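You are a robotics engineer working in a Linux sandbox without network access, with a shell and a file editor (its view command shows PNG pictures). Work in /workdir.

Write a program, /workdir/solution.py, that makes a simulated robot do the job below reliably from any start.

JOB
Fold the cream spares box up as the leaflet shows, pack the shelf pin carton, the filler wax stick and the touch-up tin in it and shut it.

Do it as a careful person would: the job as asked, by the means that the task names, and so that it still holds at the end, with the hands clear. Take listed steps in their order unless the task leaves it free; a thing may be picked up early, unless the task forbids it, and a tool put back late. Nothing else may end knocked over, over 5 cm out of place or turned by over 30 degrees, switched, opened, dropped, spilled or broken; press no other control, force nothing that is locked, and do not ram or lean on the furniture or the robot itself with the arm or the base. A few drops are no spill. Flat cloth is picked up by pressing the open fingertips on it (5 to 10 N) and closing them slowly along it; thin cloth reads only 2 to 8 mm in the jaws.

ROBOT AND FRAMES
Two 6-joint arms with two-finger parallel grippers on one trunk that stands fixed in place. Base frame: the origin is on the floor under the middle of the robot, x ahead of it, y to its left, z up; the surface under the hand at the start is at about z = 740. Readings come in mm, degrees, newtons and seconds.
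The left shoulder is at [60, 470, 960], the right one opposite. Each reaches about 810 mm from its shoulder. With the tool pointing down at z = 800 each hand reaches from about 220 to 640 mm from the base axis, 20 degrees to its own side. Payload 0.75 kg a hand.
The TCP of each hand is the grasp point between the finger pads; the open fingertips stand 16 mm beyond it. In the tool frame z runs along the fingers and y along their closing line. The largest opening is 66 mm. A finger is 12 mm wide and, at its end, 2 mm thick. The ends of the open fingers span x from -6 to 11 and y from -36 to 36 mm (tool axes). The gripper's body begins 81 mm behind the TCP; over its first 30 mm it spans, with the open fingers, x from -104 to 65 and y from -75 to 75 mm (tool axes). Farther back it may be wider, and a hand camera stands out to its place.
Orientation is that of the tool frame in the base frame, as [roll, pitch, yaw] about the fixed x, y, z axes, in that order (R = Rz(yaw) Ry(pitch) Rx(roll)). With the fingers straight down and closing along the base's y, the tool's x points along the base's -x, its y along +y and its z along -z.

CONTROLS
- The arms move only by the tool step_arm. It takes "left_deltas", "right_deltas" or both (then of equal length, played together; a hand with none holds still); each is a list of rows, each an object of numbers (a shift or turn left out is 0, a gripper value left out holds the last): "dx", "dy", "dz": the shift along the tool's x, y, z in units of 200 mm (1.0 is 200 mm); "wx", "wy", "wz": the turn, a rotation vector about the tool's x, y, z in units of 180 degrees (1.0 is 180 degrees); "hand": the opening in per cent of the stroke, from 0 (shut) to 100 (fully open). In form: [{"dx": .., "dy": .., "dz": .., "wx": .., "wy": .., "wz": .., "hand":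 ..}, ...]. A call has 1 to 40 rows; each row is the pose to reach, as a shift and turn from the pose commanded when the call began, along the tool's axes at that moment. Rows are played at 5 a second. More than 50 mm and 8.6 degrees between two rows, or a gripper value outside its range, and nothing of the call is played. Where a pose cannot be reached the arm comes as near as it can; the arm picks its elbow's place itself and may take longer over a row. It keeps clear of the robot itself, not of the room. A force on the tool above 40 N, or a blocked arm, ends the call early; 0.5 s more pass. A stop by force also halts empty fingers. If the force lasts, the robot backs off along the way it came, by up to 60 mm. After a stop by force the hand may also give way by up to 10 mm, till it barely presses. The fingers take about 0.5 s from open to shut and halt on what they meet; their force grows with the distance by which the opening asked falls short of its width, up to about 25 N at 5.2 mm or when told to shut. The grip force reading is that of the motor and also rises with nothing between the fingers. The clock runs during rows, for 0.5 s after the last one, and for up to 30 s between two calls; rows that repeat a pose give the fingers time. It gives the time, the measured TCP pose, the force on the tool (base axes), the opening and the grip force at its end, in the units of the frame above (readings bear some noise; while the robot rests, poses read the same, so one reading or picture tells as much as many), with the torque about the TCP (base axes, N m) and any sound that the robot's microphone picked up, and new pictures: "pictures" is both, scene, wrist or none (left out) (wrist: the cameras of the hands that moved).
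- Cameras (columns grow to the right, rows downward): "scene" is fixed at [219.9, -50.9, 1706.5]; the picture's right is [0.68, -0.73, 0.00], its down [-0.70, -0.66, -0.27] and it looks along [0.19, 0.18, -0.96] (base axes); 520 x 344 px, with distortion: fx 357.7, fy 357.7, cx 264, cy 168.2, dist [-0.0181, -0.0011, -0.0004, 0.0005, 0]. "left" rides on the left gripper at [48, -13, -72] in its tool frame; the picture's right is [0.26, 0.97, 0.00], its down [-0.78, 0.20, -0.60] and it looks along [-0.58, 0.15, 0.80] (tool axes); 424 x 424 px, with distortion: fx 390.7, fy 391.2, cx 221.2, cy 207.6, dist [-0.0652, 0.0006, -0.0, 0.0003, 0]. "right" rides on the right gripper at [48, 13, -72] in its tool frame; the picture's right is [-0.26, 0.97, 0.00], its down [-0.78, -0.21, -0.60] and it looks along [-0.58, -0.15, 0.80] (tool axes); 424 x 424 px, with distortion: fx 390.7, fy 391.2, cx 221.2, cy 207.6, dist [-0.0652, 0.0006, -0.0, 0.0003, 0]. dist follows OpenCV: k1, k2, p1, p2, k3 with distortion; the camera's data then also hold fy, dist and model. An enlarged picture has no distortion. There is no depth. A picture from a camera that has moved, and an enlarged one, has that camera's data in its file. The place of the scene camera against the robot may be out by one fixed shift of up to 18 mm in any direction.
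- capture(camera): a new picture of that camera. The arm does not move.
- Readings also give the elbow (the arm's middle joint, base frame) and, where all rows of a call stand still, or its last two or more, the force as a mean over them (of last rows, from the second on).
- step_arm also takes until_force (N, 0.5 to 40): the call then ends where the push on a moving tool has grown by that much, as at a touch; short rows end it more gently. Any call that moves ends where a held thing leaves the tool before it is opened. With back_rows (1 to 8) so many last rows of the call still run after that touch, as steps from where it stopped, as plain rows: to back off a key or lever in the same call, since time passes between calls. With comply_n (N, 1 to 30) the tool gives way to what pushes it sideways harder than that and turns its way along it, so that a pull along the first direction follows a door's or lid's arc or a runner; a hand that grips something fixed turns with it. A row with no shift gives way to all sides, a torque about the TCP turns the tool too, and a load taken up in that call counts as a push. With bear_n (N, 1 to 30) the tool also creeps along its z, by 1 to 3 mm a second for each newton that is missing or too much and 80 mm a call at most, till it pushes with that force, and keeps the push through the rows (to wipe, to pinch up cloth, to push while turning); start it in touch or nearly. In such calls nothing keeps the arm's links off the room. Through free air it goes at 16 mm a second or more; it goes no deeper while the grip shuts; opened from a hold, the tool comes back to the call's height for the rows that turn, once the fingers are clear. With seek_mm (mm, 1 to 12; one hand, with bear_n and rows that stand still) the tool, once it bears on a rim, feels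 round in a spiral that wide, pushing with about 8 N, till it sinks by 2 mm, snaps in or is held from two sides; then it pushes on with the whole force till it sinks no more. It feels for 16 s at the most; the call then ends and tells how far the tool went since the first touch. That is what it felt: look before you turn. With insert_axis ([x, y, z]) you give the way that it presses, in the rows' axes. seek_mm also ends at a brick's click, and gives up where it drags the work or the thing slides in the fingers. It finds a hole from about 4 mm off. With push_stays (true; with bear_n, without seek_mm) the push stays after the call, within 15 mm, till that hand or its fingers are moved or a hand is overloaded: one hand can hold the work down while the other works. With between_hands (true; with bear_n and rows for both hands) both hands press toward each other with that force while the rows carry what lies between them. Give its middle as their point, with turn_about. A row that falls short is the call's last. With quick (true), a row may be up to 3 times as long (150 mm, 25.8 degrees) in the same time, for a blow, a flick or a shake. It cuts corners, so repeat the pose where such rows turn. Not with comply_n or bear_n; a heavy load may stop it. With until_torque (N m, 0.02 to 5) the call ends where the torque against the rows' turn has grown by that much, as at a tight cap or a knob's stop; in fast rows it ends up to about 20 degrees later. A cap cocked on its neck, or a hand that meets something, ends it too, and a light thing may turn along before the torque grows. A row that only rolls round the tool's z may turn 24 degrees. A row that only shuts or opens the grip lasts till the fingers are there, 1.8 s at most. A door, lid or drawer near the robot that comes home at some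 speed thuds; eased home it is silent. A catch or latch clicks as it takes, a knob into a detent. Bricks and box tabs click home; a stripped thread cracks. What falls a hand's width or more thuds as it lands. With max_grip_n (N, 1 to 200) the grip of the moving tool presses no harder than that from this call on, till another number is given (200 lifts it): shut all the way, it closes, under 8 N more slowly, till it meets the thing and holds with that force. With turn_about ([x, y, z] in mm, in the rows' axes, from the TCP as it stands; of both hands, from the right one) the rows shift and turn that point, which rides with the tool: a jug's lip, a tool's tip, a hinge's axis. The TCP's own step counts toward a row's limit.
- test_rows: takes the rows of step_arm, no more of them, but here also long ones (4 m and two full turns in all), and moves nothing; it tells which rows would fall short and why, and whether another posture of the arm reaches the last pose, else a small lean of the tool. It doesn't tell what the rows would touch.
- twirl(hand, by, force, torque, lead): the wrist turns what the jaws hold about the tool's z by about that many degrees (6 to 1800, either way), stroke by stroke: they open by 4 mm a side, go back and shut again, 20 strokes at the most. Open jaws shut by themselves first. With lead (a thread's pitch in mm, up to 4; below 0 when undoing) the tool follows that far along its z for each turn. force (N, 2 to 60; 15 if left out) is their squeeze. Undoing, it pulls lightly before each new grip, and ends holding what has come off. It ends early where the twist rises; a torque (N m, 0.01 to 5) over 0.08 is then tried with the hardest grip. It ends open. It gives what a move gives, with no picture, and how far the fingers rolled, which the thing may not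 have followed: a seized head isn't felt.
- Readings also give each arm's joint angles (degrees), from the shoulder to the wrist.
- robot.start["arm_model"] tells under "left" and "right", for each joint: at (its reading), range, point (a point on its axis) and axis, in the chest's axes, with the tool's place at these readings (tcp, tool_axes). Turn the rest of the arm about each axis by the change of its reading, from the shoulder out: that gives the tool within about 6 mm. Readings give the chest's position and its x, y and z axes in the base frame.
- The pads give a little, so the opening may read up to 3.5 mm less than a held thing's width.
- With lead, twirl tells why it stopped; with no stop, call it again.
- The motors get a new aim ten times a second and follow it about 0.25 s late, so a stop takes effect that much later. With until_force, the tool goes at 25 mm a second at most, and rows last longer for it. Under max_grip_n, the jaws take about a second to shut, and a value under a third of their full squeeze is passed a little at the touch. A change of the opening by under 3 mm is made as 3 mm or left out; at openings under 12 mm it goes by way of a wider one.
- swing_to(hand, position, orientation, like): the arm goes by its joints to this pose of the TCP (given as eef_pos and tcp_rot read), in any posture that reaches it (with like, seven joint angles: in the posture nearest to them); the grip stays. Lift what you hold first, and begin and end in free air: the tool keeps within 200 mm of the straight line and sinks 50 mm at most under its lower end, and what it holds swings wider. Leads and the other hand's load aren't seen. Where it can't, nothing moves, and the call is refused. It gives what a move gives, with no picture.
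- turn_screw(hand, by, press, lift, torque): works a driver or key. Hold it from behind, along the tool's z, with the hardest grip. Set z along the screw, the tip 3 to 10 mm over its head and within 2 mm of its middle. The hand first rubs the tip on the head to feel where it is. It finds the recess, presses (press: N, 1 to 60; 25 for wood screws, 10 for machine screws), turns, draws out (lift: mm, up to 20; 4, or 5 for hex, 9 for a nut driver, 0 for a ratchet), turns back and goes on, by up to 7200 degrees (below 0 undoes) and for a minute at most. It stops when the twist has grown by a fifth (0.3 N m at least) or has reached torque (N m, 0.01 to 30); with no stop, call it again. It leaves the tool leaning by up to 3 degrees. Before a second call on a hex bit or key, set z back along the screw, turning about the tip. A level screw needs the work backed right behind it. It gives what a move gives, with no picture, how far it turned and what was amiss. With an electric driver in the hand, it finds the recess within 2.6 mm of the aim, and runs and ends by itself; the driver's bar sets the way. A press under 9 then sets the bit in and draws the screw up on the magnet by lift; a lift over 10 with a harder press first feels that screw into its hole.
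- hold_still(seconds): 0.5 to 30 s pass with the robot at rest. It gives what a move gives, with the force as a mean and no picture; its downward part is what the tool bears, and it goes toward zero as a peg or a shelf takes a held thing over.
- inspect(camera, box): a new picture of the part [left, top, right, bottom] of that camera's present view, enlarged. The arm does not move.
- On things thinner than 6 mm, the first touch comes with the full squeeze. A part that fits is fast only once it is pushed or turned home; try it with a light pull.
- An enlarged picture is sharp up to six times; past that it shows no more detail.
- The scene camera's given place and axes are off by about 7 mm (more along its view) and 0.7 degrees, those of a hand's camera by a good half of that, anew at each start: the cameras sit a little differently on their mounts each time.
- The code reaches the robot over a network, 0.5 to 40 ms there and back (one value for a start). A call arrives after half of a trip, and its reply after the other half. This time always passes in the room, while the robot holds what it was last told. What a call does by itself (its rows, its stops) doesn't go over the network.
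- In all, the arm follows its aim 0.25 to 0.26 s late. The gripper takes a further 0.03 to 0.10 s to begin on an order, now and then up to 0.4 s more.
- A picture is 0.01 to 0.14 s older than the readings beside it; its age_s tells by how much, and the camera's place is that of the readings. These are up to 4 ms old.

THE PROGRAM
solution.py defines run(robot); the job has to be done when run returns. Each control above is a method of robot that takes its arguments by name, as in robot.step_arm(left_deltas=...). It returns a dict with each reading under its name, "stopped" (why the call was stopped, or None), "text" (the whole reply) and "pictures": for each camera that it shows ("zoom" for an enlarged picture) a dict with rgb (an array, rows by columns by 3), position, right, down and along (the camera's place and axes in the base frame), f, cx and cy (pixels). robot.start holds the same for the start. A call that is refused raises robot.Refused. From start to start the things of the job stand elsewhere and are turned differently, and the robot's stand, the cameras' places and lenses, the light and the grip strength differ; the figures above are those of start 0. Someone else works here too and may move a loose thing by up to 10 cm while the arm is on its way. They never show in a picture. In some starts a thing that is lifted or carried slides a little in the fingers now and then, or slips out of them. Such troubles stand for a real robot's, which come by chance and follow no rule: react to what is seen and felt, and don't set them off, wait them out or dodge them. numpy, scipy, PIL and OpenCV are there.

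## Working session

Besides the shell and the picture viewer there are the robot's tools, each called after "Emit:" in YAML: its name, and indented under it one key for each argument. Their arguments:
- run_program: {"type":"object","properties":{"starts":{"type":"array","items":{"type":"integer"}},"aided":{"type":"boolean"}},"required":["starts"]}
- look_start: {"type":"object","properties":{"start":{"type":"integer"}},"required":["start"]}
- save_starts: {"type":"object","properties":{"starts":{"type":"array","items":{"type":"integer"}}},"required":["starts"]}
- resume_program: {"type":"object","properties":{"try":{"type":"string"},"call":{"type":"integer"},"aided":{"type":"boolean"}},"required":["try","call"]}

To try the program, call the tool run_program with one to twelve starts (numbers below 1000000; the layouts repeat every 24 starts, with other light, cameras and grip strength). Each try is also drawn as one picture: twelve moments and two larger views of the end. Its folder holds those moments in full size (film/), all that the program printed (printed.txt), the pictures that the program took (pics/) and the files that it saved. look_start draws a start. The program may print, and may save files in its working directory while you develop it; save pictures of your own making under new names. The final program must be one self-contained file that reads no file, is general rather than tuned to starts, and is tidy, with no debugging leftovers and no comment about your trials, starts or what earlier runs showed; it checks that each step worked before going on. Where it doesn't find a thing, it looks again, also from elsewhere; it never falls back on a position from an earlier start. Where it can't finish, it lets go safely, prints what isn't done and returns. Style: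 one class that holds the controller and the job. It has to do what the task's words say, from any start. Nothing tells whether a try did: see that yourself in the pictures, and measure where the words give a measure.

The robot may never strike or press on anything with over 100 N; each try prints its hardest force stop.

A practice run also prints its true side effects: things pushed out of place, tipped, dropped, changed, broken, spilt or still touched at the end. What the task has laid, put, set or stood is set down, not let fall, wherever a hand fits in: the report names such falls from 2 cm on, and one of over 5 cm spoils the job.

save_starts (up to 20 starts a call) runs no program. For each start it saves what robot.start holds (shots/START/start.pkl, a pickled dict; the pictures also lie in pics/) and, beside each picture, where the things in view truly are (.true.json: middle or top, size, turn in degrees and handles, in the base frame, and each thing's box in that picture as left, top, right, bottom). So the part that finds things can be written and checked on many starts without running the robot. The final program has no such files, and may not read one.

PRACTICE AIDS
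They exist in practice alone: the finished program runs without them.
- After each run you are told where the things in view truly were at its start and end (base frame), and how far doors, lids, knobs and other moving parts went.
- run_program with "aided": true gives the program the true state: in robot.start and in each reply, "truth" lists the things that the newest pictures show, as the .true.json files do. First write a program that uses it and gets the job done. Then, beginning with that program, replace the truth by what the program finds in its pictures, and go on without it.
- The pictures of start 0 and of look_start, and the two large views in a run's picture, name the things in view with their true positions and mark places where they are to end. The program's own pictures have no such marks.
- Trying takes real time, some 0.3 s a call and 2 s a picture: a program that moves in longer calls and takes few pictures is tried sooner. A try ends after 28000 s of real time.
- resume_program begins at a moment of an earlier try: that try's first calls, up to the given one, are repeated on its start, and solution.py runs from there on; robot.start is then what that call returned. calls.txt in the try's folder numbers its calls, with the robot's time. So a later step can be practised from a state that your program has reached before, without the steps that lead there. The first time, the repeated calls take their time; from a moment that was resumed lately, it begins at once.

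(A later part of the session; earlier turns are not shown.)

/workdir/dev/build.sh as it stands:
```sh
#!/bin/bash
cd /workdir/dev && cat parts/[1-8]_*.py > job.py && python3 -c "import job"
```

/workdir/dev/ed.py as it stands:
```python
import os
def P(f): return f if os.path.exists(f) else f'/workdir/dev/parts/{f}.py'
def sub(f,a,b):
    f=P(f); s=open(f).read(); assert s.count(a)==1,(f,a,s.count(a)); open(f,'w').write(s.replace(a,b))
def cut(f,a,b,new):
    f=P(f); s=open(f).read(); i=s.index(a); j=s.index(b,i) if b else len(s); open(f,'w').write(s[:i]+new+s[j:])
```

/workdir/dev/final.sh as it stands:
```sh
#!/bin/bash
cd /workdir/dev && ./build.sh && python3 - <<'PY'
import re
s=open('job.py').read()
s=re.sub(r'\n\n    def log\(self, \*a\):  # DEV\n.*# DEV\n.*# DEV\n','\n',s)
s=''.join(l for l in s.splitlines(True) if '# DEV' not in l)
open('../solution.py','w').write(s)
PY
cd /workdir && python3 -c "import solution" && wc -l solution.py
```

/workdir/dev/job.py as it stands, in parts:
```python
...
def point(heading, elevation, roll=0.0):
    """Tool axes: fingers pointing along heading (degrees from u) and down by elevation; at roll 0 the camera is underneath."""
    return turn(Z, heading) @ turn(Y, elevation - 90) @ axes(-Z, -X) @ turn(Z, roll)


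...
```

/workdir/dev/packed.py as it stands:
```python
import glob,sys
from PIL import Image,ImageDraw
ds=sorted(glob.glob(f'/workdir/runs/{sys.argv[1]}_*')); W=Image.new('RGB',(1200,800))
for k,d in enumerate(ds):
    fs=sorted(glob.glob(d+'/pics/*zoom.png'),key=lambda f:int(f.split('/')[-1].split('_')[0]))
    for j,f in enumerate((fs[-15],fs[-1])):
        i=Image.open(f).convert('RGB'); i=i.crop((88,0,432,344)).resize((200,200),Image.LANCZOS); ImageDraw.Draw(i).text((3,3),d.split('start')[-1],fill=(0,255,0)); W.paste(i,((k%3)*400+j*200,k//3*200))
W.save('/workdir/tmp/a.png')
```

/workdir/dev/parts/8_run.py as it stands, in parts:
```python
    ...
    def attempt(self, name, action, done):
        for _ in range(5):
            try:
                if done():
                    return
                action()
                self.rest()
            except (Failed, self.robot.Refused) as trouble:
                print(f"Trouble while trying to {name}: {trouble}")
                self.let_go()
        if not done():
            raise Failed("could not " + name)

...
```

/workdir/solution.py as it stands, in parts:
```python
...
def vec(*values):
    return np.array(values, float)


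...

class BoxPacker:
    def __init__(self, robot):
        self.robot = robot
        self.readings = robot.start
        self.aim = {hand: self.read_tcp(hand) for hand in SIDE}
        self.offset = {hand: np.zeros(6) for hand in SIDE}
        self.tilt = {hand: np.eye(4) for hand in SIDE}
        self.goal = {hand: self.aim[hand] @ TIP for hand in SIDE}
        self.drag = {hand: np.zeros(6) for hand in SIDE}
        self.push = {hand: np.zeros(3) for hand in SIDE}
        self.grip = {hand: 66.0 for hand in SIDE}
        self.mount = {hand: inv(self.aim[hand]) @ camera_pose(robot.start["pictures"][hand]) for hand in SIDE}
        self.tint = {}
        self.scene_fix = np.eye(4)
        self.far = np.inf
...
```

View /workdir/tmp/a.png

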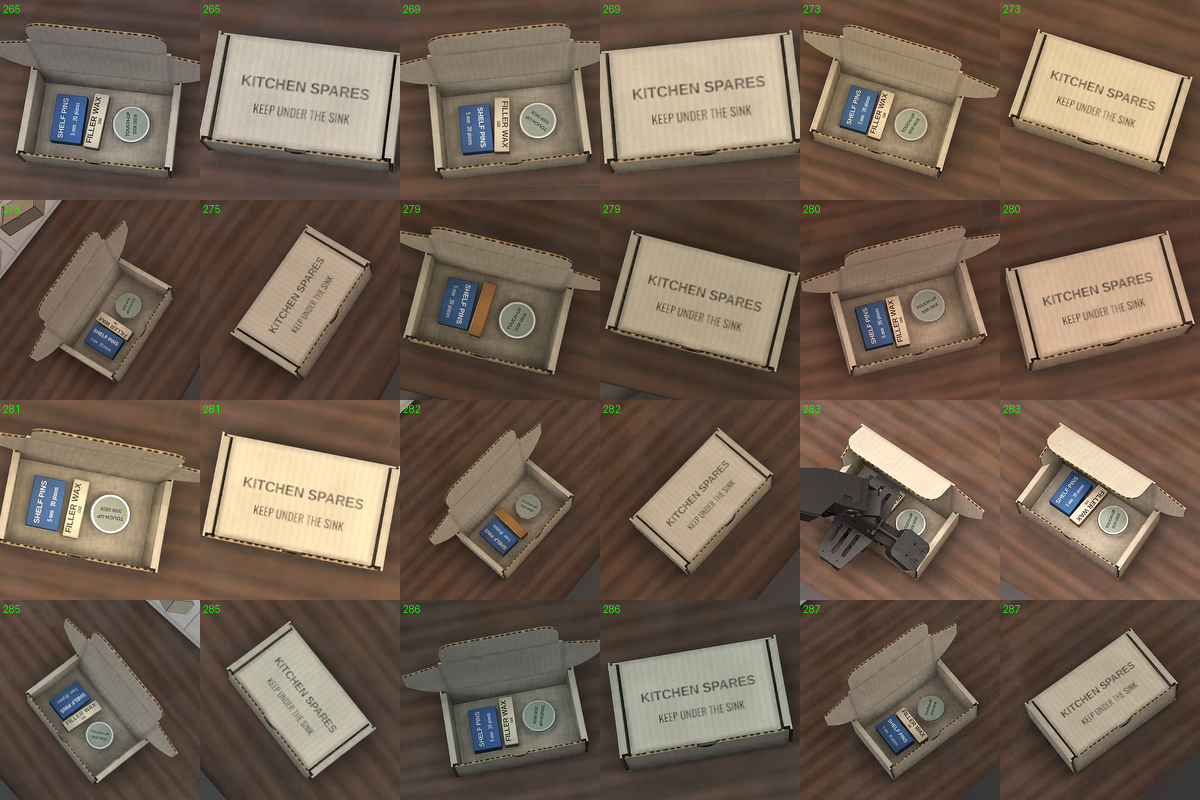

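```bash
cd /workdir && python3 - <<'EOF'
import glob
from PIL import Image,ImageDraw
fs=sorted(glob.glob('runs/079_start282/pics/*zoom.png'),key=lambda f:int(f.split('/')[-1].split('_')[0]))[-27:-15]
W=Image.new('RGB',(1200,600))
for k,f in enumerate(fs):
    i=Image.open(f).convert('RGB').point(lambda v:int(255*(v/255)**0.7)).resize((300,200),Image.LANCZOS); ImageDraw.Draw(i).text((3,3),f.split('/')[-1],fill=(0,255,0)); W.paste(i,(k%4*300,k//4*200))
W.save('tmp/a.png')
EOF
```

```text
(no output)
```

View /workdir/tmp/a.png

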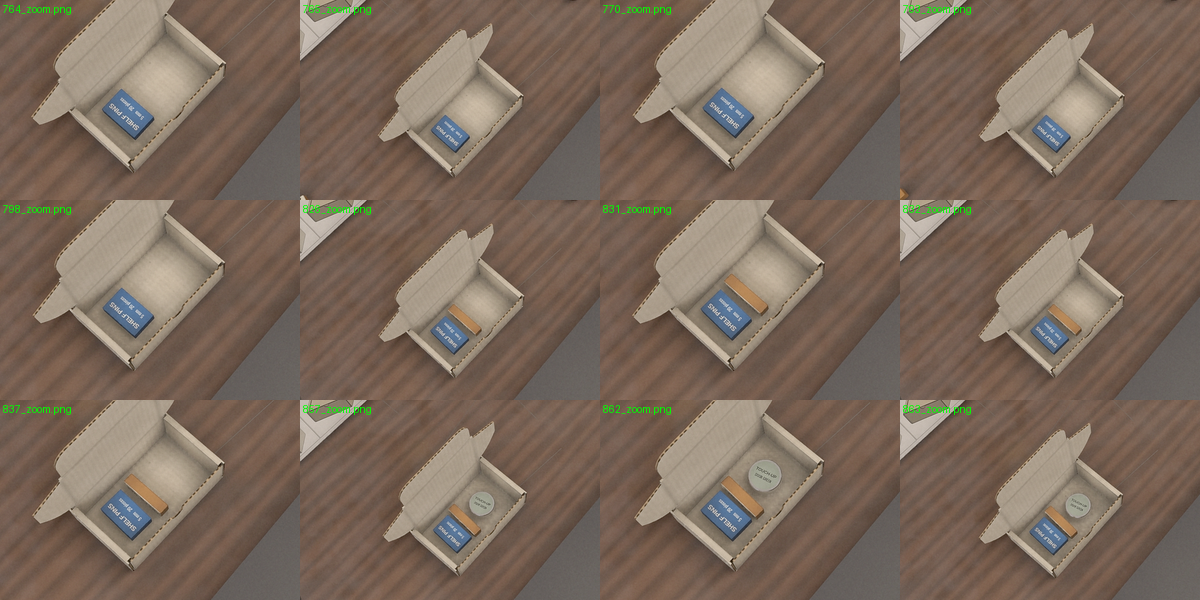

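```bash
cd /workdir && dev/final.sh && sed -n '1,123p' solution.py && sed -n '165,330p' solution.py | awk '/^# ---- pictures/{exit} {print}' && grep -nE "DEV|log\(|open\(|pickle|truth|TODO|start [0-9]|run [0-9]" solution.py; awk '{ if (length($0)>130) c++ } END {print c+0, "lines >130"}' solution.py; python3 -m pyflakes solution.py 2>&1 | head
```

```text
1564 solution.py
import re
from contextlib import contextmanager, suppress
from functools import partial
from itertools import combinations, product

import cv2
import numpy as np
from scipy.ndimage import map_coordinates
from scipy.optimize import least_squares
from scipy.spatial import cKDTree
from scipy.spatial.transform import Rotation

inv = np.linalg.inv
norm = np.linalg.norm
SIDE = {"left": -1, "right": 1}
OTHER = {"left": "right", "right": "left"}
TABLE = 740.0
CARD = 2.8
X, Y, Z = np.eye(3)


def vec(*values):
    return np.array(values, float)


def unit(v):
    return np.asarray(v, float) / norm(v)


def turn(axis, degrees):
    x, y, z = unit(axis)
    k = np.array([[0, -z, y], [z, 0, -x], [-y, x, 0]])
    a = np.radians(degrees)
    return np.eye(3) + np.sin(a) * k + (1 - np.cos(a)) * k @ k


def rotvec(matrix):
    return Rotation.from_matrix(matrix).as_rotvec(degrees=True)


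def axes(z, x):
    """The rotation with this z axis whose x axis lies nearest to x."""
    z = unit(z)
    x = unit(np.asarray(x, float) - z * np.dot(x, z))
    return np.c_[x, np.cross(z, x), z]


def pose(position=(0, 0, 0), rotation=np.eye(3)):
    t = np.eye(4)
    t[:3, :3], t[:3, 3] = rotation, position
    return t


def apply(t, points):
    return np.asarray(points, float) @ t[:3, :3].T + t[:3, 3]


def nudge(t, step):
    """t shifted (mm) and turned (degrees) in its own axes."""
    return t @ pose(step[:3], Rotation.from_rotvec(step[3:], degrees=True).as_matrix())


def blend(a, b, share):
    spin = Rotation.from_rotvec(share * rotvec(a[:3, :3].T @ b[:3, :3]), degrees=True)
    return pose(a[:3, 3] + share * (b[:3, 3] - a[:3, 3]), a[:3, :3] @ spin.as_matrix())


def lattice(low, high, step):
    lines = [np.linspace(a, b, int(np.ceil((b - a) / step)) + 1) for a, b in zip(low, high)]
    return np.stack(np.meshgrid(*lines), -1).reshape(-1, 3)


def within(outline, points):
    """Which points lie inside the polygon, seen along z."""
    a, b, p = outline[:, None, :2], np.roll(outline, -1, 0)[:, None, :2], points[None, :, :2]
    spans = (a[..., 1] > p[..., 1]) != (b[..., 1] > p[..., 1])
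    crossing = a[..., 0] + (p[..., 1] - a[..., 1]) * (b[..., 0] - a[..., 0]) / (b[..., 1] - a[..., 1] + 1e-9)
    return (spans & (p[..., 0] < crossing)).sum(0) % 2 == 1


# ---- arm
TIP = pose((2.95, 0, 16.5))
FLANGE = np.array([[0, 0, 1], [0, 1, 0], [-1, 0, 0.0]])
UPPER, FORE, HAND = vec(59.55, 0, 300), 300.0, 199.7
JOINT_LOW = vec(-175, -104, 2, -175, -105, -175)
JOINT_HIGH = vec(175, 70, 178, 175, 126, 175)
SAG = vec(0, 0.16, 0.18, 0.9, 0.55, 0)
STICTION = vec(0.24, 0.1, 0.16, 0.12, 0.14, 0.33)
LOAD_STICTION = vec(0, 0.095, 0.085, 0, 0, 0)
SOFTNESS = vec(0.67, 0.235, 0.225, 0.8, 0.62, 4.0)
# How far off these may be: the joints' readings, the hand camera's place and turn, the tilt of the arm's foot.
ARM_ERRORS = vec(1.5, 0.5, 0.7, 3, 3, 3, 6, 6, 8, 0.4, 0.4, 0.4, 0.4, 0.4)


def shoulder(hand):
    return vec(60, -470 * SIDE[hand], 960)


def linkage(hand, joints):
    """The TCP's pose, and a point and the axis of each joint."""
    g = SIDE[hand]
    s = shoulder(hand)
    r1 = turn(Z, g * joints[0])
    r2 = r1 @ turn(Y, joints[1])
    r3 = r2 @ turn(Y, joints[2] - 90)
    r4 = r3 @ turn(X, g * joints[3])
    r5 = r4 @ turn(Y, joints[4])
    r6 = r5 @ turn(X, g * joints[5])
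    elbow = s + r2 @ UPPER
    wrist = elbow + FORE * r3[:, 0]
    return (pose(wrist + HAND * r6[:, 0], r6 @ FLANGE),
            np.array([s, s, elbow, wrist, wrist, wrist]),
            np.array([g * Z, r1[:, 1], r1[:, 1], g * r3[:, 0], r4[:, 1], g * r5[:, 0]]))


def forward(hand, joints):
    return linkage(hand, joints)[0]


def stretch(hand, tcp):
    return norm(tcp[:3, 3] - HAND * tcp[:3, 2] - shoulder(hand))



def finger_corner(opening, finger, depth, across, outer):
    """A point on one of a finger's four long edges, depth mm behind its end, in the tool frame."""
    return vec(2.95 + across * (5.1 + 0.264 * depth),
               finger * (opening / 2 + 0.16 + (1.1 + 0.225 * depth if outer else 0.052 * depth)), 16.5 - depth)


def finger_edges(opening):
    rows = []
    for finger in (-1, 1):
        for across, outer, dark in ((-1, False, X), (1, True, -finger * Y)):
            for depth in np.linspace(2, 22, 8):
                point = finger_corner(opening, finger, depth, across, outer)
                rows.append([point, unit(finger_corner(opening, finger, 0, across, outer) - point), dark])
        rows += [[finger_corner(opening, finger, 0, across, False), X, -Z] for across in np.linspace(-0.7, 0.7, 5)]
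    return np.array(rows)


def finger_points(opening, depths=(0, 1, 2, 3)):
    """Points on the edges of both fingers at these depths behind their ends, from the fingertips' frame."""
    return np.array([finger_corner(opening + 1.0 * outer, finger, depth, across, outer) - TIP[:3, 3]
                     for finger in (-1, 1) for across in (-1, 1) for outer in (0, 1) for depth in depths])


def standing(place, rotation, opening=0.0):
    """The fingertip pose whose lowest point is as high as place."""
    return pose(place - Z * (finger_points(opening) @ rotation[2]).min(), rotation)


GRIPPER_BODY = np.vstack([lattice((-21, -75, -128), (15, 75, -85), 12), lattice((-107, -28, -142), (62, 28, -92), 12),
                          lattice((-31, -28, -230), (25, 28, -154), 14)])


# ---- blank
HALF_OUTLINE = [
    (5.5, -106), (9, -109.5), (10.7, -115), (91, -115), (91, -113.3), (115.5, -111.5), (140.3, -97.5), (140.3, -61),
    (136.5, -57.5), (136.5, -55.6), (155.5, -55.6), (155.5, -51.6), (220.7, -48.4), (220.7, -38.7), (223.7, -37),
    (223.7, -19.7), (220.7, -18), (220.7, 18), (223.7, 19.7), (223.7, 37), (220.7, 38.7), (220.7, 48.4), (155.5, 51.6),
    (155.5, 55.6), (136.5, 55.6), (136.5, 57.5), (140.3, 61), (140.3, 97.5), (115.5, 111.5), (91, 113.3), (91, 119.5),
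    (100, 123.5), (108, 129.5), (116.5, 138), (125, 149), (134.4, 162.5), (134.4, 195.3), (83, 213.5), (83, 220.3),
    (77.8, 220.3), (77.8, 253), (76.5, 261), (71.5, 269), (64, 273.8), (56, 275.2)]
OUTLINE = np.array(HALF_OUTLINE + [(-u, v) for u, v in HALF_OUTLINE[::-1]])
SLOTS = [np.array([(u - 2.3, v - 11.3), (u - 2.3, v + 11.3), (u + 2.3, v + 11.3), (u + 2.3, v - 11.3)])
         for u in (-87, 87) for v in (-28.3, 28.3)]


def edge_samples(polygons, height, step=3.0):
    """Rows of (point, tangent, direction toward the dark side) along the polygons' longer edges."""
    rows = []
    for polygon in polygons:
        for a, b in zip(polygon, np.roll(polygon, -1, 0)):
            length = norm(b - a)
            if length < 7 or abs(a[0]) > 222:
                continue
            t = (b - a) / length
            count = max(int((length - 2) / step), 1)
            for s in 1.5 + (np.arange(count) + 0.5) / count * (length - 3):
                rows.append([[*(a + s * t), height], [*t, 0], [t[1], -t[0], 0]])
    return np.array(rows)


BLANK_EDGES = edge_samples([OUTLINE] + SLOTS, CARD)


def flap(parent, hinge, heading, outline):
    """A panel: its parent, its frame when flat (x away from the crease, z inward) and its outline in that frame."""
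    frame = pose((*hinge, CARD / 2), turn(Z, heading))
    corners = apply(inv(frame), [(u, v, CARD / 2) for u, v in outline])
    return parent, frame, corners if cv2.contourArea(corners[:, :2].astype(np.float32), True) > 0 else corners[::-1]


def mirrored(half):
    return half + [(-u, v) for u, v in half[::-1]]


def build_panels():
    panels = {
        "base": flap(None, (0, 0), 0, mirrored([(93.3, -54), (93.3, 54)])),
        "front wall": flap("base", (0, -54), -90, mirrored([(5.5, -106), (10.7, -115), (89.9, -115), (89.9, -54)])),
        "back wall": flap("base", (0, 54), 90, mirrored([(89.9, 54), (89.9, 115)])),
        "lid": flap("back wall", (0, 115), 90, mirrored([(82, 115), (82, 219.4)])),
        "tuck flap": flap("lid", (0, 219.4), 90,
                          mirrored([(77.8, 219.4), (77.8, 253), (76.5, 261), (71.5, 269), (64, 273.8), (56, 275.2)]))}
    ear = [(89.9, 57.5), (136.5, 57.5), (140.3, 61), (140.3, 97.5), (115.5, 111.5), (89.9, 113.3)]
    wing = [(82, 117), (91, 119.5), (100, 123.5), (108, 129.5), (116.5, 138), (125, 149), (134.4, 162.5),
            (134.4, 195.3), (82, 213.8)]
    for side, g in SIDE.items():
        for name, parent, hinge, outline in (
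                ("front ear", "front wall", (89.9, -54), [(u, -v) for u, v in ear]),
                ("back ear", "back wall", (89.9, 54), ear),
                ("lid wing", "lid", (82, 179), wing),
                ("outer wall", "base", (93.3, 0), [(93.3, -55.6), (154.25, -55.6), (154.25, 55.6), (93.3, 55.6)]),
                ("wall top", side + " outer wall", (154.25, 0),
                 [(154.25, -51.6), (161.15, -51.4), (161.15, 51.4), (154.25, 51.6)]),
                ("inner wall", side + " wall top", (161.15, 0),
                 [(161.15, -51.4), (220.7, -48.4), (220.7, 48.4), (161.15, 51.4)])):
            panels[f"{side} {name}"] = flap(parent, (g * hinge[0], hinge[1]), 90 - 90 * g,
                                            [(g * u, v) for u, v in outline])
    return panels


def outline_points(outline, step=15):
    return np.vstack([np.linspace(a, b, int(norm(b - a) / step) + 1, endpoint=False)
                      for a, b in zip(outline, np.roll(outline, -1, 0))])


PANELS = build_panels()
HINGES = {name: inv(PANELS[parent][1]) @ flat for name, (parent, flat, _) in PANELS.items() if parent}
RIMS = {name: outline_points(outline) for name, (_, _, outline) in PANELS.items()}


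def panel_poses(angles):
    """Each panel's frame in the box's frame, with the creases bent by these angles."""
    poses = {"base": PANELS["base"][1]}
    for name, hinge in HINGES.items():
        angle = np.radians(angles.get(name, 0))
        c, s = np.cos(angle), np.sin(angle)
        poses[name] = poses[PANELS[name][0]] @ hinge @ [[c, 0, -s, 0], [0, 1, 0, 0], [s, 0, c, 0], [0, 0, 0, 1]]
    return poses


def panel_pose(name, angles):
    return panel_poses(angles)[name]


def panel_length(name):
    return PANELS[name][2][:, 0].max()


def touch(edge, rotation, overlap=8.0, face=-1, opening=0.0):
    """The fingertip pose that meets a panel's outer (-1) or inner (1) face, reaching overlap mm past its edge."""
    points = finger_points(opening, (0, overlap))
    local = points @ rotation.T @ edge[:3, :3]
    gap = face * local[:, 2]
    out = np.average(local[:, 0] + points[:, 2], weights=np.exp(gap.min() - gap)) + overlap
    return pose(apply(edge, (-out, 0, face * (CARD / 2 - gap.min()))), rotation)


def rim(name, along=0.0, angles=None):
    """The frame of a point on a panel's free edge, as a function of its crease's angle."""
    return lambda angle: panel_pose(name, {**(angles or {}), name: angle}) @ pose((panel_length(name), along, 0))


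def crease_force(name, angle, lever):
    """About how hard a flap pushes back, lever mm from its crease, while it is being folded."""
    outline = PANELS[name][2]
    return np.ptp(outline[outline[:, 0] < 1, 1]) * (1.3 * np.tanh(angle / 10) + 0.005 * angle) / lever


def side_angles(side, outer, rolled):
    """A side's three creases, with the two at its top sharing the angle rolled."""
    return {side + " outer wall": outer, side + " wall top": rolled / 2, side + " inner wall": rolled / 2}


TRAY = {"front wall": 89, "back wall": 89,
        **{f"{side} {name}": 90 for side in SIDE for name in ("front ear", "back ear", "outer wall", "wall top", "inner wall")}}


def panel_points(name):
    outline = PANELS[name][2]
    points = lattice(outline.min(0) + vec(0.1, 0.1, 0), outline.max(0) - vec(0.1, 0.1, 0), 5)
    return points[within(outline, points)]


def square(x):
    """The box's frame when it lies square, x mm ahead of the robot."""
500:    level = np.log(view["rgb"][..., 1] + 40)
0 lines >130
python3.13: No module named pyflakes
```

```bash
cd /workdir/dev && grep -h "DONE" ../runs/059_*/log.txt | grep -v " x 1 " | sed -E 's/.*DONE [0-9]+ (.*) x ([0-9]).*/\1 x\2/' | sort | uniq -c; python3 - <<'EOF'
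from ed import *
sub('1_arm','import re\n','''"""Folds the spares box from its flat blank, packs the carton, the wax stick and the tin in it, and shuts it.

Units are mm, degrees and newtons; poses are 4 x 4 matrices. The box's frame lies under the middle of its base,
with u to its right, v toward its lid and w up.
"""
import re
''')
sub('1_arm','SAG = vec(','# How far each joint yields to its own weight, to friction and to a load: degrees, or degrees per N m.\nSAG = vec(')
sub('4_control','''class BoxPacker:
    def __init__(self, robot):
        self.robot = robot
''','''class BoxPacker:
    """Controls both arms and does the job step by step, checking each step by sight, touch or sound."""

    def __init__(self, robot):
        self.robot = robot
        self.troubles = Failed, robot.Refused, ValueError, cv2.error
''')
s=open('parts/8_run.py').read().replace('except (Failed, self.robot.Refused) as trouble','except self.troubles as trouble').replace('for _ in range(5):','for _ in range(6):'); open('parts/8_run.py','w').write(s)
sub('4_control','except (Failed, self.robot.Refused) as trouble','except self.troubles as trouble')
EOF
cd .. && dev/final.sh && cp solution.py dev/final_080.py && cd dev && python3 dry.py '[18]' zzz 8 | head -5
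```

```text
      1 fold the back wall x2
      1 fold the left front ear x2
      8 lay the blank square x2
      4 lay the blank square x3
      1 move aside the filler wax stick x2
1573 solution.py
18 carton>[330, 340] stick>[490, 340] tin>[330, -340] carton>l stick>l tin>r 
```

Emit:
run_program:
  starts: [1200,1202,1203,1204,1206,1207,1208,1210,1212,1213,1214,1220]

```text
start 1200: the program ran to its end; ended at 1352 s after 874 calls; force stops 0; side effects: none; picture: runs/080_start1200/film.png
truly, at the start (base frame, mm): cream spares box middle [347.0, 104.0, 741.0], turned -108.0 degrees; shelf pin carton middle [427.0, 427.0, 749.0], turned -161.0 degrees; cream spares box inside top [351.0, 103.0, 743.0], turned -108.0 degrees; filler wax stick middle [529.0, 356.0, 748.0], turned -90.0 degrees; touch-up tin middle [528.0, -197.0, 750.0], turned 102.0 degrees; cream spares box left inner wall middle [405.0, 286.0, 741.0], turned to 0.0 degrees (shut 90.0, open 0.0); cream spares box right wall top middle [299.0, -47.0, 741.0], turned to 0.0 degrees (shut 90.0, open 0.0); cream spares box right back ear middle [392.0, -30.0, 741.0], turned to 0.0 degrees (shut 90.0, open 0.0); cream spares box right outer wall middle [309.0, -14.0, 741.0], turned to -0.0 degrees (shut 90.0, open 0.0); cream spares box right inner wall middle [289.0, -78.0, 741.0], turned to 0.0 degrees (shut 90.0, open 0.0); cream spares box left wall top middle [395.0, 254.0, 741.0], turned to 0.0 degrees (shut 90.0, open 0.0); cream spares box right lid wing middle [475.0, -46.0, 741.0], turned to 0.0 degrees (shut 90.0, open 0.0); cream spares box right front ear middle [233.0, 21.0, 741.0], turned to -0.0 degrees (shut 90.0, open 0.0); cream spares box left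 outer wall middle [384.0, 222.0, 741.0], turned to -0.0 degrees (shut 90.0, open 0.0); cream spares box back wall middle [428.0, 78.0, 741.0], turned to -0.0 degrees (shut 90.0, open 0.0); cream spares box left back ear middle [461.0, 187.0, 741.0], turned to 0.0 degrees (shut 90.0, open 0.0)
truly, at the end (base frame, mm): cream spares box left wall top middle [356.0, 90.0, 803.0], turned to 86.7 degrees (shut 90.0, open 0.0); cream spares box right wall top middle [345.0, -90.0, 803.0], turned to 87.1 degrees (shut 90.0, open 0.0); cream spares box left outer wall middle [356.0, 93.0, 772.0], turned to 89.6 degrees (shut 90.0, open 0.0); cream spares box left inner wall middle [356.0, 86.0, 773.0], turned to 92.7 degrees (shut 90.0, open 0.0); cream spares box left lid wing middle [356.0, 81.0, 778.0], turned to 90.4 degrees (shut 90.0, open 0.0); cream spares box left front ear middle [325.0, 92.0, 771.0], turned to 89.5 degrees (shut 90.0, open 0.0); cream spares box right outer wall middle [345.0, -94.0, 772.0], turned to 89.6 degrees (shut 90.0, open 0.0); cream spares box right inner wall middle [345.0, -86.0, 773.0], turned to 92.3 degrees (shut 90.0, open 0.0); cream spares box right lid wing middle [347.0, -82.0, 778.0], turned to 91.6 degrees (shut 90.0, open 0.0); cream spares box right front ear middle [315.0, -88.0, 771.0], turned to 90.0 degrees (shut 90.0, open 0.0); cream spares box lid middle [351.0, 0.0, 800.0], turned to 91.5 degrees (shut 90.0, open 0.0); cream spares box back wall middle [404.0, -3.0, 772.0], turned to 91.1 degrees (shut 90.0, open 0.0); cream spares box front wall middle [296.0, 3.0, 772.0], turned to 89.3 degrees (shut 90.0, open 0.0); cream spares box tuck flap middle [299.0, 3.0, 771.0], turned to 88.1 degrees (shut 90.0, open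 0.0)
truly, parts that move: cream spares box left inner wall turns from 90 (shut) to 0 (open) degrees: 0 at the start, 0 to 109.1 on the way, 92.7 at the end; cream spares box right wall top turns from 90 (shut) to 0 (open) degrees: 0 at the start, 0 to 98.7 on the way, 87.1 at the end; cream spares box right back ear turns from 90 (shut) to 0 (open) degrees: 0 at the start, -0.1 to 172 on the way, 90.1 at the end; cream spares box right outer wall turns from 90 (shut) to 0 (open) degrees: -0 at the start, -0 to 90.5 on the way, 89.6 at the end; cream spares box right inner wall turns from 90 (shut) to 0 (open) degrees: 0 at the start, 0 to 108.8 on the way, 92.3 at the end; cream spares box left wall top turns from 90 (shut) to 0 (open) degrees: 0 at the start, 0 to 93.5 on the way, 86.7 at the end; cream spares box right lid wing turns from 90 (shut) to 0 (open) degrees: 0 at the start, 0 to 155.2 on the way, 91.6 at the end; cream spares box right front ear turns from 90 (shut) to 0 (open) degrees: -0 at the start, -25.7 to 164.8 on the way, 90 at the end
The box is folded, packed and shut.

start 1202: the program ran to its end; ended at 1431 s after 979 calls; force stops 0; side effects: none; picture: runs/080_start1202/film.png
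truly, at the start (base frame, mm): cream spares box middle [359.0, -124.0, 741.0], turned -93.0 degrees; shelf pin carton middle [512.0, 173.0, 749.0], turned -159.0 degrees; cream spares box inside top [363.0, -124.0, 743.0], turned -93.0 degrees; filler wax stick middle [387.0, 208.0, 748.0], turned 42.0 degrees; touch-up tin middle [410.0, -448.0, 750.0], turned -55.0 degrees; cream spares box left inner wall middle [369.0, 67.0, 741.0], turned to 0.0 degrees (shut 90.0, open 0.0); cream spares box left wall top middle [367.0, 34.0, 741.0], turned to 0.0 degrees (shut 90.0, open 0.0); cream spares box left outer wall middle [365.0, 0.0, 741.0], turned to -0.0 degrees (shut 90.0, open 0.0); cream spares box left front ear middle [282.0, -6.0, 741.0], turned to -0.0 degrees (shut 90.0, open 0.0); cream spares box left back ear middle [448.0, -15.0, 741.0], turned to 0.0 degrees (shut 90.0, open 0.0); cream spares box right outer wall middle [352.0, -248.0, 741.0], turned to -0.0 degrees (shut 90.0, open 0.0); cream spares box right wall top middle [351.0, -282.0, 741.0], turned to 0.0 degrees (shut 90.0, open 0.0); cream spares box right front ear middle [270.0, -233.0, 741.0], turned to -0.0 degrees (shut 90.0, open 0.0); cream spares box right inner wall middle [349.0, -315.0, 741.0], turned to 0.0 degrees (shut 90.0, open 0.0); cream spares box right back ear middle [436.0, -242.0, 741.0], turned to 0.0 degrees (shut 90.0, open 0.0); cream spares box front wall middle [275.0, -120.0, 741.0], turned to 0.0 degrees (shut 90.0, open 0.0)
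truly, at the end (base frame, mm): cream spares box middle [341.0, 2.0, 742.0], turned -92.0 degrees; cream spares box left wall top middle [345.0, 92.0, 803.0], turned to 86.9 degrees (shut 90.0, open 0.0); cream spares box right wall top middle [337.0, -88.0, 802.0], turned to 94.9 degrees (shut 90.0, open 0.0); cream spares box left outer wall middle [345.0, 96.0, 772.0], turned to 89.6 degrees (shut 90.0, open 0.0); cream spares box left inner wall middle [344.0, 89.0, 773.0], turned to 92.4 degrees (shut 90.0, open 0.0); cream spares box left lid wing middle [345.0, 83.0, 778.0], turned to 92.0 degrees (shut 90.0, open 0.0); cream spares box right outer wall middle [337.0, -91.0, 772.0], turned to 89.6 degrees (shut 90.0, open 0.0); cream spares box right inner wall middle [337.0, -85.0, 772.0], turned to 85.4 degrees (shut 90.0, open 0.0); cream spares box right lid wing middle [339.0, -78.0, 778.0], turned to 93.3 degrees (shut 90.0, open 0.0); cream spares box right front ear middle [307.0, -87.0, 771.0], turned to 89.5 degrees (shut 90.0, open 0.0); cream spares box lid middle [341.0, 2.0, 800.0], turned to 91.5 degrees (shut 90.0, open 0.0); cream spares box back wall middle [394.0, 0.0, 772.0], turned to 91.1 degrees (shut 90.0, open 0.0); cream spares box tuck flap middle [290.0, 4.0, 771.0], turned to 88.1 degrees (shut 90.0, open 0.0); cream spares box front wall middle [287.0, 4.0, 772.0], turned to 89.3 degrees (shut 90.0, open 0.0)
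truly, parts that move: cream spares box left inner wall turns from 90 (shut) to 0 (open) degrees: 0 at the start, 0 to 110 on the way, 92.4 at the end; cream spares box left wall top turns from 90 (shut) to 0 (open) degrees: 0 at the start, 0 to 95.2 on the way, 86.9 at the end; cream spares box left outer wall turns from 90 (shut) to 0 (open) degrees: -0 at the start, -0 to 91.1 on the way, 89.6 at the end; cream spares box left front ear turns from 90 (shut) to 0 (open) degrees: -0 at the start, -27 to 167.5 on the way, 89.5 at the end; cream spares box left back ear turns from 90 (shut) to 0 (open) degrees: 0 at the start, 0 to 172 on the way, 89.5 at the end; cream spares box right outer wall turns from 90 (shut) to 0 (open) degrees: -0 at the start, -0 to 90.6 on the way, 89.6 at the end; cream spares box right wall top turns from 90 (shut) to 0 (open) degrees: 0 at the start, 0 to 98.3 on the way, 94.9 at the end; cream spares box right front ear turns from 90 (shut) to 0 (open) degrees: -0 at the start, -27 to 164.1 on the way, 89.5 at the end
The box is folded, packed and shut.

start 1203: the program ran to its end; ended at 1364 s after 896 calls; force stops 0; side effects: none; picture: runs/080_start1203/film.png
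truly, at the start (base frame, mm): cream spares box middle [297.0, -77.0, 741.0], turned -63.0 degrees; shelf pin carton middle [399.0, 189.0, 749.0], turned 141.0 degrees; cream spares box inside top [300.0, -75.0, 743.0], turned -63.0 degrees; filler wax stick middle [425.0, 324.0, 748.0], turned 144.0 degrees; touch-up tin middle [286.0, -371.0, 750.0], turned -156.0 degrees; cream spares box right outer wall middle [353.0, -187.0, 741.0], turned to -0.0 degrees (shut 90.0, open 0.0); cream spares box right wall top middle [368.0, -217.0, 741.0], turned to 0.0 degrees (shut 90.0, open 0.0); cream spares box right front ear middle [274.0, -216.0, 741.0], turned to -0.0 degrees (shut 90.0, open 0.0); cream spares box right back ear middle [422.0, -140.0, 741.0], turned to 0.0 degrees (shut 90.0, open 0.0); cream spares box front wall middle [222.0, -115.0, 741.0], turned to 0.0 degrees (shut 90.0, open 0.0); cream spares box right inner wall middle [383.0, -247.0, 741.0], turned to 0.0 degrees (shut 90.0, open 0.0); cream spares box back wall middle [372.0, -38.0, 741.0], turned to -0.0 degrees (shut 90.0, open 0.0); cream spares box left back ear middle [319.0, 62.0, 741.0], turned to 0.0 degrees (shut 90.0, open 0.0); cream spares box left lid wing middle [399.0, 92.0, 741.0], turned to 0.0 degrees (shut 90.0, open 0.0); cream spares box right lid wing middle [494.0, -94.0, 741.0], turned to 0.0 degrees (shut 90.0, open 0.0); cream spares box lid middle [446.0, -1.0, 741.0], turned to -0.0 degrees (shut 90.0, open 0.0)
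truly, at the end (base frame, mm): cream spares box middle [355.0, -1.0, 742.0], turned -93.0 degrees; cream spares box left wall top middle [360.0, 89.0, 803.0], turned to 87.5 degrees (shut 90.0, open 0.0); cream spares box right wall top middle [350.0, -91.0, 802.0], turned to 94.9 degrees (shut 90.0, open 0.0); cream spares box left outer wall middle [360.0, 93.0, 772.0], turned to 89.5 degrees (shut 90.0, open 0.0); cream spares box right outer wall middle [350.0, -94.0, 772.0], turned to 89.6 degrees (shut 90.0, open 0.0); cream spares box left inner wall middle [360.0, 86.0, 773.0], turned to 91.8 degrees (shut 90.0, open 0.0); cream spares box left lid wing middle [361.0, 80.0, 778.0], turned to 92.2 degrees (shut 90.0, open 0.0); cream spares box right inner wall middle [351.0, -88.0, 772.0], turned to 85.4 degrees (shut 90.0, open 0.0); cream spares box right lid wing middle [352.0, -82.0, 778.0], turned to 92.6 degrees (shut 90.0, open 0.0); cream spares box right front ear middle [320.0, -89.0, 771.0], turned to 89.5 degrees (shut 90.0, open 0.0); cream spares box lid middle [356.0, -1.0, 800.0], turned to 91.5 degrees (shut 90.0, open 0.0); cream spares box back wall middle [409.0, -4.0, 772.0], turned to 91.1 degrees (shut 90.0, open 0.0); cream spares box front wall middle [301.0, 2.0, 772.0], turned to 89.3 degrees (shut 90.0, open 0.0); cream spares box tuck flap middle [304.0, 2.0, 771.0], turned to 88.1 degrees (shut 90.0, open 0.0)
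truly, parts that move: cream spares box right outer wall turns from 90 (shut) to 0 (open) degrees: -0 at the start, -0.2 to 90.5 on the way, 89.6 at the end; cream spares box right wall top turns from 90 (shut) to 0 (open) degrees: 0 at the start, 0 to 98.6 on the way, 94.9 at the end; cream spares box right front ear turns from 90 (shut) to 0 (open) degrees: -0 at the start, -27.9 to 164.3 on the way, 89.5 at the end; cream spares box right back ear turns from 90 (shut) to 0 (open) degrees: 0 at the start, -0.1 to 172 on the way, 89.8 at the end; cream spares box front wall turns from 90 (shut) to 0 (open) degrees: 0 at the start, 0 to 146.8 on the way, 89.3 at the end; cream spares box right inner wall turns from 90 (shut) to 0 (open) degrees: 0 at the start, 0 to 107.9 on the way, 85.4 at the end; cream spares box back wall turns from 90 (shut) to 0 (open) degrees: -0 at the start, -0 to 91.1 on the way, 91.1 at the end; cream spares box left back ear turns from 90 (shut) to 0 (open) degrees: 0 at the start, 0 to 172 on the way, 89.5 at the end
The box is folded, packed and shut.

start 1204: the program ran to its end; ended at 1405 s after 920 calls; force stops 0; side effects: none; picture: runs/080_start1204/film.png
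truly, at the start (base frame, mm): cream spares box middle [348.0, -81.0, 741.0], turned -79.0 degrees; shelf pin carton middle [372.0, 204.0, 749.0], turned 113.0 degrees; cream spares box inside top [352.0, -80.0, 743.0], turned -79.0 degrees; filler wax stick middle [564.0, 163.0, 748.0], turned -163.0 degrees; touch-up tin middle [463.0, -315.0, 750.0], turned 54.0 degrees; cream spares box left inner wall middle [312.0, 107.0, 741.0], turned to 0.0 degrees (shut 90.0, open 0.0); cream spares box left wall top middle [318.0, 74.0, 741.0], turned to 0.0 degrees (shut 90.0, open 0.0); cream spares box left outer wall middle [325.0, 41.0, 741.0], turned to -0.0 degrees (shut 90.0, open 0.0); cream spares box right inner wall middle [383.0, -268.0, 741.0], turned to 0.0 degrees (shut 90.0, open 0.0); cream spares box right wall top middle [377.0, -236.0, 741.0], turned to 0.0 degrees (shut 90.0, open 0.0); cream spares box right outer wall middle [371.0, -202.0, 741.0], turned to -0.0 degrees (shut 90.0, open 0.0); cream spares box left back ear middle [408.0, 47.0, 741.0], turned to 0.0 degrees (shut 90.0, open 0.0); cream spares box right back ear middle [451.0, -177.0, 741.0], turned to 0.0 degrees (shut 90.0, open 0.0); cream spares box left front ear middle [245.0, 16.0, 741.0], turned to -0.0 degrees (shut 90.0, open 0.0); cream spares box right front ear middle [287.0, -208.0, 741.0], turned to -0.0 degrees (shut 90.0, open 0.0); cream spares box left lid wing middle [493.0, 53.0, 741.0], turned to 0.0 degrees (shut 90.0, open 0.0)
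truly, at the end (base frame, mm): cream spares box middle [345.0, 4.0, 742.0], turned -92.0 degrees; cream spares box left wall top middle [349.0, 94.0, 803.0], turned to 87.5 degrees (shut 90.0, open 0.0); cream spares box right wall top middle [342.0, -86.0, 802.0], turned to 94.9 degrees (shut 90.0, open 0.0); cream spares box left outer wall middle [349.0, 97.0, 772.0], turned to 89.5 degrees (shut 90.0, open 0.0); cream spares box right outer wall middle [342.0, -90.0, 772.0], turned to 89.6 degrees (shut 90.0, open 0.0); cream spares box left inner wall middle [348.0, 90.0, 773.0], turned to 91.8 degrees (shut 90.0, open 0.0); cream spares box left lid wing middle [349.0, 84.0, 778.0], turned to 93.4 degrees (shut 90.0, open 0.0); cream spares box right inner wall middle [343.0, -83.0, 772.0], turned to 85.3 degrees (shut 90.0, open 0.0); cream spares box right lid wing middle [344.0, -77.0, 778.0], turned to 92.6 degrees (shut 90.0, open 0.0); cream spares box right front ear middle [312.0, -85.0, 771.0], turned to 89.5 degrees (shut 90.0, open 0.0); cream spares box lid middle [346.0, 4.0, 800.0], turned to 91.4 degrees (shut 90.0, open 0.0); cream spares box back wall middle [399.0, 2.0, 772.0], turned to 91.1 degrees (shut 90.0, open 0.0); cream spares box front wall middle [291.0, 5.0, 772.0], turned to 89.3 degrees (shut 90.0, open 0.0); cream spares box tuck flap middle [294.0, 5.0, 771.0], turned to 88.2 degrees (shut 90.0, open 0.0)
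truly, parts that move: cream spares box left inner wall turns from 90 (shut) to 0 (open) degrees: 0 at the start, 0 to 109.3 on the way, 91.8 at the end; cream spares box left wall top turns from 90 (shut) to 0 (open) degrees: 0 at the start, 0 to 93 on the way, 87.5 at the end; cream spares box left outer wall turns from 90 (shut) to 0 (open) degrees: -0 at the start, -0 to 91.6 on the way, 89.5 at the end; cream spares box right inner wall turns from 90 (shut) to 0 (open) degrees: 0 at the start, 0 to 107.6 on the way, 85.3 at the end; cream spares box right wall top turns from 90 (shut) to 0 (open) degrees: 0 at the start, 0 to 98.2 on the way, 94.9 at the end; cream spares box right outer wall turns from 90 (shut) to 0 (open) degrees: -0 at the start, -0 to 90.4 on the way, 89.6 at the end; cream spares box left back ear turns from 90 (shut) to 0 (open) degrees: 0 at the start, 0 to 172 on the way, 89.5 at the end; cream spares box right back ear turns from 90 (shut) to 0 (open) degrees: 0 at the start, 0 to 172 on the way, 89.5 at the end
The box is folded, packed and shut.

start 1206: the program ran to its end; ended at 1302 s after 858 calls; force stops 0; side effects: none; picture: runs/080_start1206/film.png
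truly, at the start (base frame, mm): cream spares box middle [297.0, -8.0, 741.0], turned -99.0 degrees; shelf pin carton middle [319.0, 308.0, 749.0], turned 29.0 degrees; cream spares box inside top [301.0, -8.0, 743.0], turned -99.0 degrees; filler wax stick middle [430.0, 270.0, 748.0], turned -95.0 degrees; touch-up tin middle [326.0, -322.0, 750.0], turned 165.0 degrees; cream spares box left inner wall middle [325.0, 181.0, 741.0], turned to 0.0 degrees (shut 90.0, open 0.0); cream spares box left wall top middle [320.0, 148.0, 741.0], turned to 0.0 degrees (shut 90.0, open 0.0); cream spares box left back ear middle [396.0, 92.0, 741.0], turned to 0.0 degrees (shut 90.0, open 0.0); cream spares box left outer wall middle [315.0, 115.0, 741.0], turned to -0.0 degrees (shut 90.0, open 0.0); cream spares box left lid wing middle [478.0, 70.0, 741.0], turned to 0.0 degrees (shut 90.0, open 0.0); cream spares box right outer wall middle [278.0, -130.0, 741.0], turned to -0.0 degrees (shut 90.0, open 0.0); cream spares box right wall top middle [273.0, -164.0, 741.0], turned to 0.0 degrees (shut 90.0, open 0.0); cream spares box right front ear middle [198.0, -108.0, 741.0], turned to -0.0 degrees (shut 90.0, open 0.0); cream spares box right back ear middle [362.0, -133.0, 741.0], turned to 0.0 degrees (shut 90.0, open 0.0); cream spares box right inner wall middle [268.0, -197.0, 741.0], turned to 0.0 degrees (shut 90.0, open 0.0); cream spares box front wall middle [214.0, 5.0, 741.0], turned to 0.0 degrees (shut 90.0, open 0.0)
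truly, at the end (base frame, mm): cream spares box middle [349.0, 5.0, 742.0], turned -92.0 degrees; cream spares box left wall top middle [352.0, 95.0, 803.0], turned to 86.7 degrees (shut 90.0, open 0.0); cream spares box right wall top middle [345.0, -85.0, 802.0], turned to 94.9 degrees (shut 90.0, open 0.0); cream spares box left outer wall middle [353.0, 98.0, 772.0], turned to 89.6 degrees (shut 90.0, open 0.0); cream spares box left inner wall middle [352.0, 91.0, 773.0], turned to 92.6 degrees (shut 90.0, open 0.0); cream spares box left lid wing middle [353.0, 86.0, 778.0], turned to 91.6 degrees (shut 90.0, open 0.0); cream spares box left front ear middle [322.0, 96.0, 771.0], turned to 89.5 degrees (shut 90.0, open 0.0); cream spares box right outer wall middle [345.0, -89.0, 772.0], turned to 89.6 degrees (shut 90.0, open 0.0); cream spares box right inner wall middle [345.0, -82.0, 772.0], turned to 85.3 degrees (shut 90.0, open 0.0); cream spares box right lid wing middle [347.0, -76.0, 778.0], turned to 92.4 degrees (shut 90.0, open 0.0); cream spares box lid middle [349.0, 5.0, 800.0], turned to 91.5 degrees (shut 90.0, open 0.0); cream spares box back wall middle [402.0, 3.0, 772.0], turned to 91.1 degrees (shut 90.0, open 0.0); cream spares box tuck flap middle [298.0, 7.0, 771.0], turned to 88.1 degrees (shut 90.0, open 0.0); cream spares box front wall middle [295.0, 7.0, 772.0], turned to 89.3 degrees (shut 90.0, open 0.0); leaflet middle [700.0, -102.0, 873.0], turned -93.0 degrees
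truly, parts that move: cream spares box left inner wall turns from 90 (shut) to 0 (open) degrees: 0 at the start, 0 to 108.5 on the way, 92.6 at the end; cream spares box left wall top turns from 90 (shut) to 0 (open) degrees: 0 at the start, 0 to 95.3 on the way, 86.7 at the end; cream spares box left back ear turns from 90 (shut) to 0 (open) degrees: 0 at the start, 0 to 172 on the way, 89.5 at the end; cream spares box left outer wall turns from 90 (shut) to 0 (open) degrees: -0 at the start, -0.1 to 91.1 on the way, 89.6 at the end; cream spares box left lid wing turns from 90 (shut) to 0 (open) degrees: 0 at the start, 0 to 154.5 on the way, 91.6 at the end; cream spares box right outer wall turns from 90 (shut) to 0 (open) degrees: -0 at the start, -0 to 90.4 on the way, 89.6 at the end; cream spares box right wall top turns from 90 (shut) to 0 (open) degrees: 0 at the start, 0 to 98.1 on the way, 94.9 at the end; cream spares box right front ear turns from 90 (shut) to 0 (open) degrees: -0 at the start, -26.5 to 165.5 on the way, 89.5 at the end
The box is folded, packed and shut.

start 1207: the program ran to its end; ended at 1331 s after 873 calls; force stops 0; side effects: none; picture: runs/080_start1207/film.png
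truly, at the start (base frame, mm): cream spares box middle [305.0, 94.0, 741.0], turned -114.0 degrees; shelf pin carton middle [244.0, 304.0, 749.0], turned 172.0 degrees; cream spares box inside top [308.0, 92.0, 743.0], turned -114.0 degrees; filler wax stick middle [561.0, 355.0, 748.0], turned 170.0 degrees; touch-up tin middle [458.0, -213.0, 750.0], turned 154.0 degrees; cream spares box right outer wall middle [254.0, -20.0, 741.0], turned to -0.0 degrees (shut 90.0, open 0.0); cream spares box right wall top middle [241.0, -51.0, 741.0], turned to 0.0 degrees (shut 90.0, open 0.0); cream spares box right back ear middle [335.0, -44.0, 741.0], turned to 0.0 degrees (shut 90.0, open 0.0); cream spares box right inner wall middle [227.0, -81.0, 741.0], turned to 0.0 degrees (shut 90.0, open 0.0); cream spares box right front ear middle [183.0, 23.0, 741.0], turned to -0.0 degrees (shut 90.0, open 0.0); cream spares box right lid wing middle [416.0, -70.0, 741.0], turned to 0.0 degrees (shut 90.0, open 0.0); cream spares box back wall middle [382.0, 59.0, 741.0], turned to -0.0 degrees (shut 90.0, open 0.0); cream spares box front wall middle [228.0, 128.0, 741.0], turned to 0.0 degrees (shut 90.0, open 0.0); cream spares box lid middle [458.0, 26.0, 741.0], turned to -0.0 degrees (shut 90.0, open 0.0); cream spares box left inner wall middle [382.0, 269.0, 741.0], turned to 0.0 degrees (shut 90.0, open 0.0); cream spares box left wall top middle [368.0, 238.0, 741.0], turned to 0.0 degrees (shut 90.0, open 0.0)
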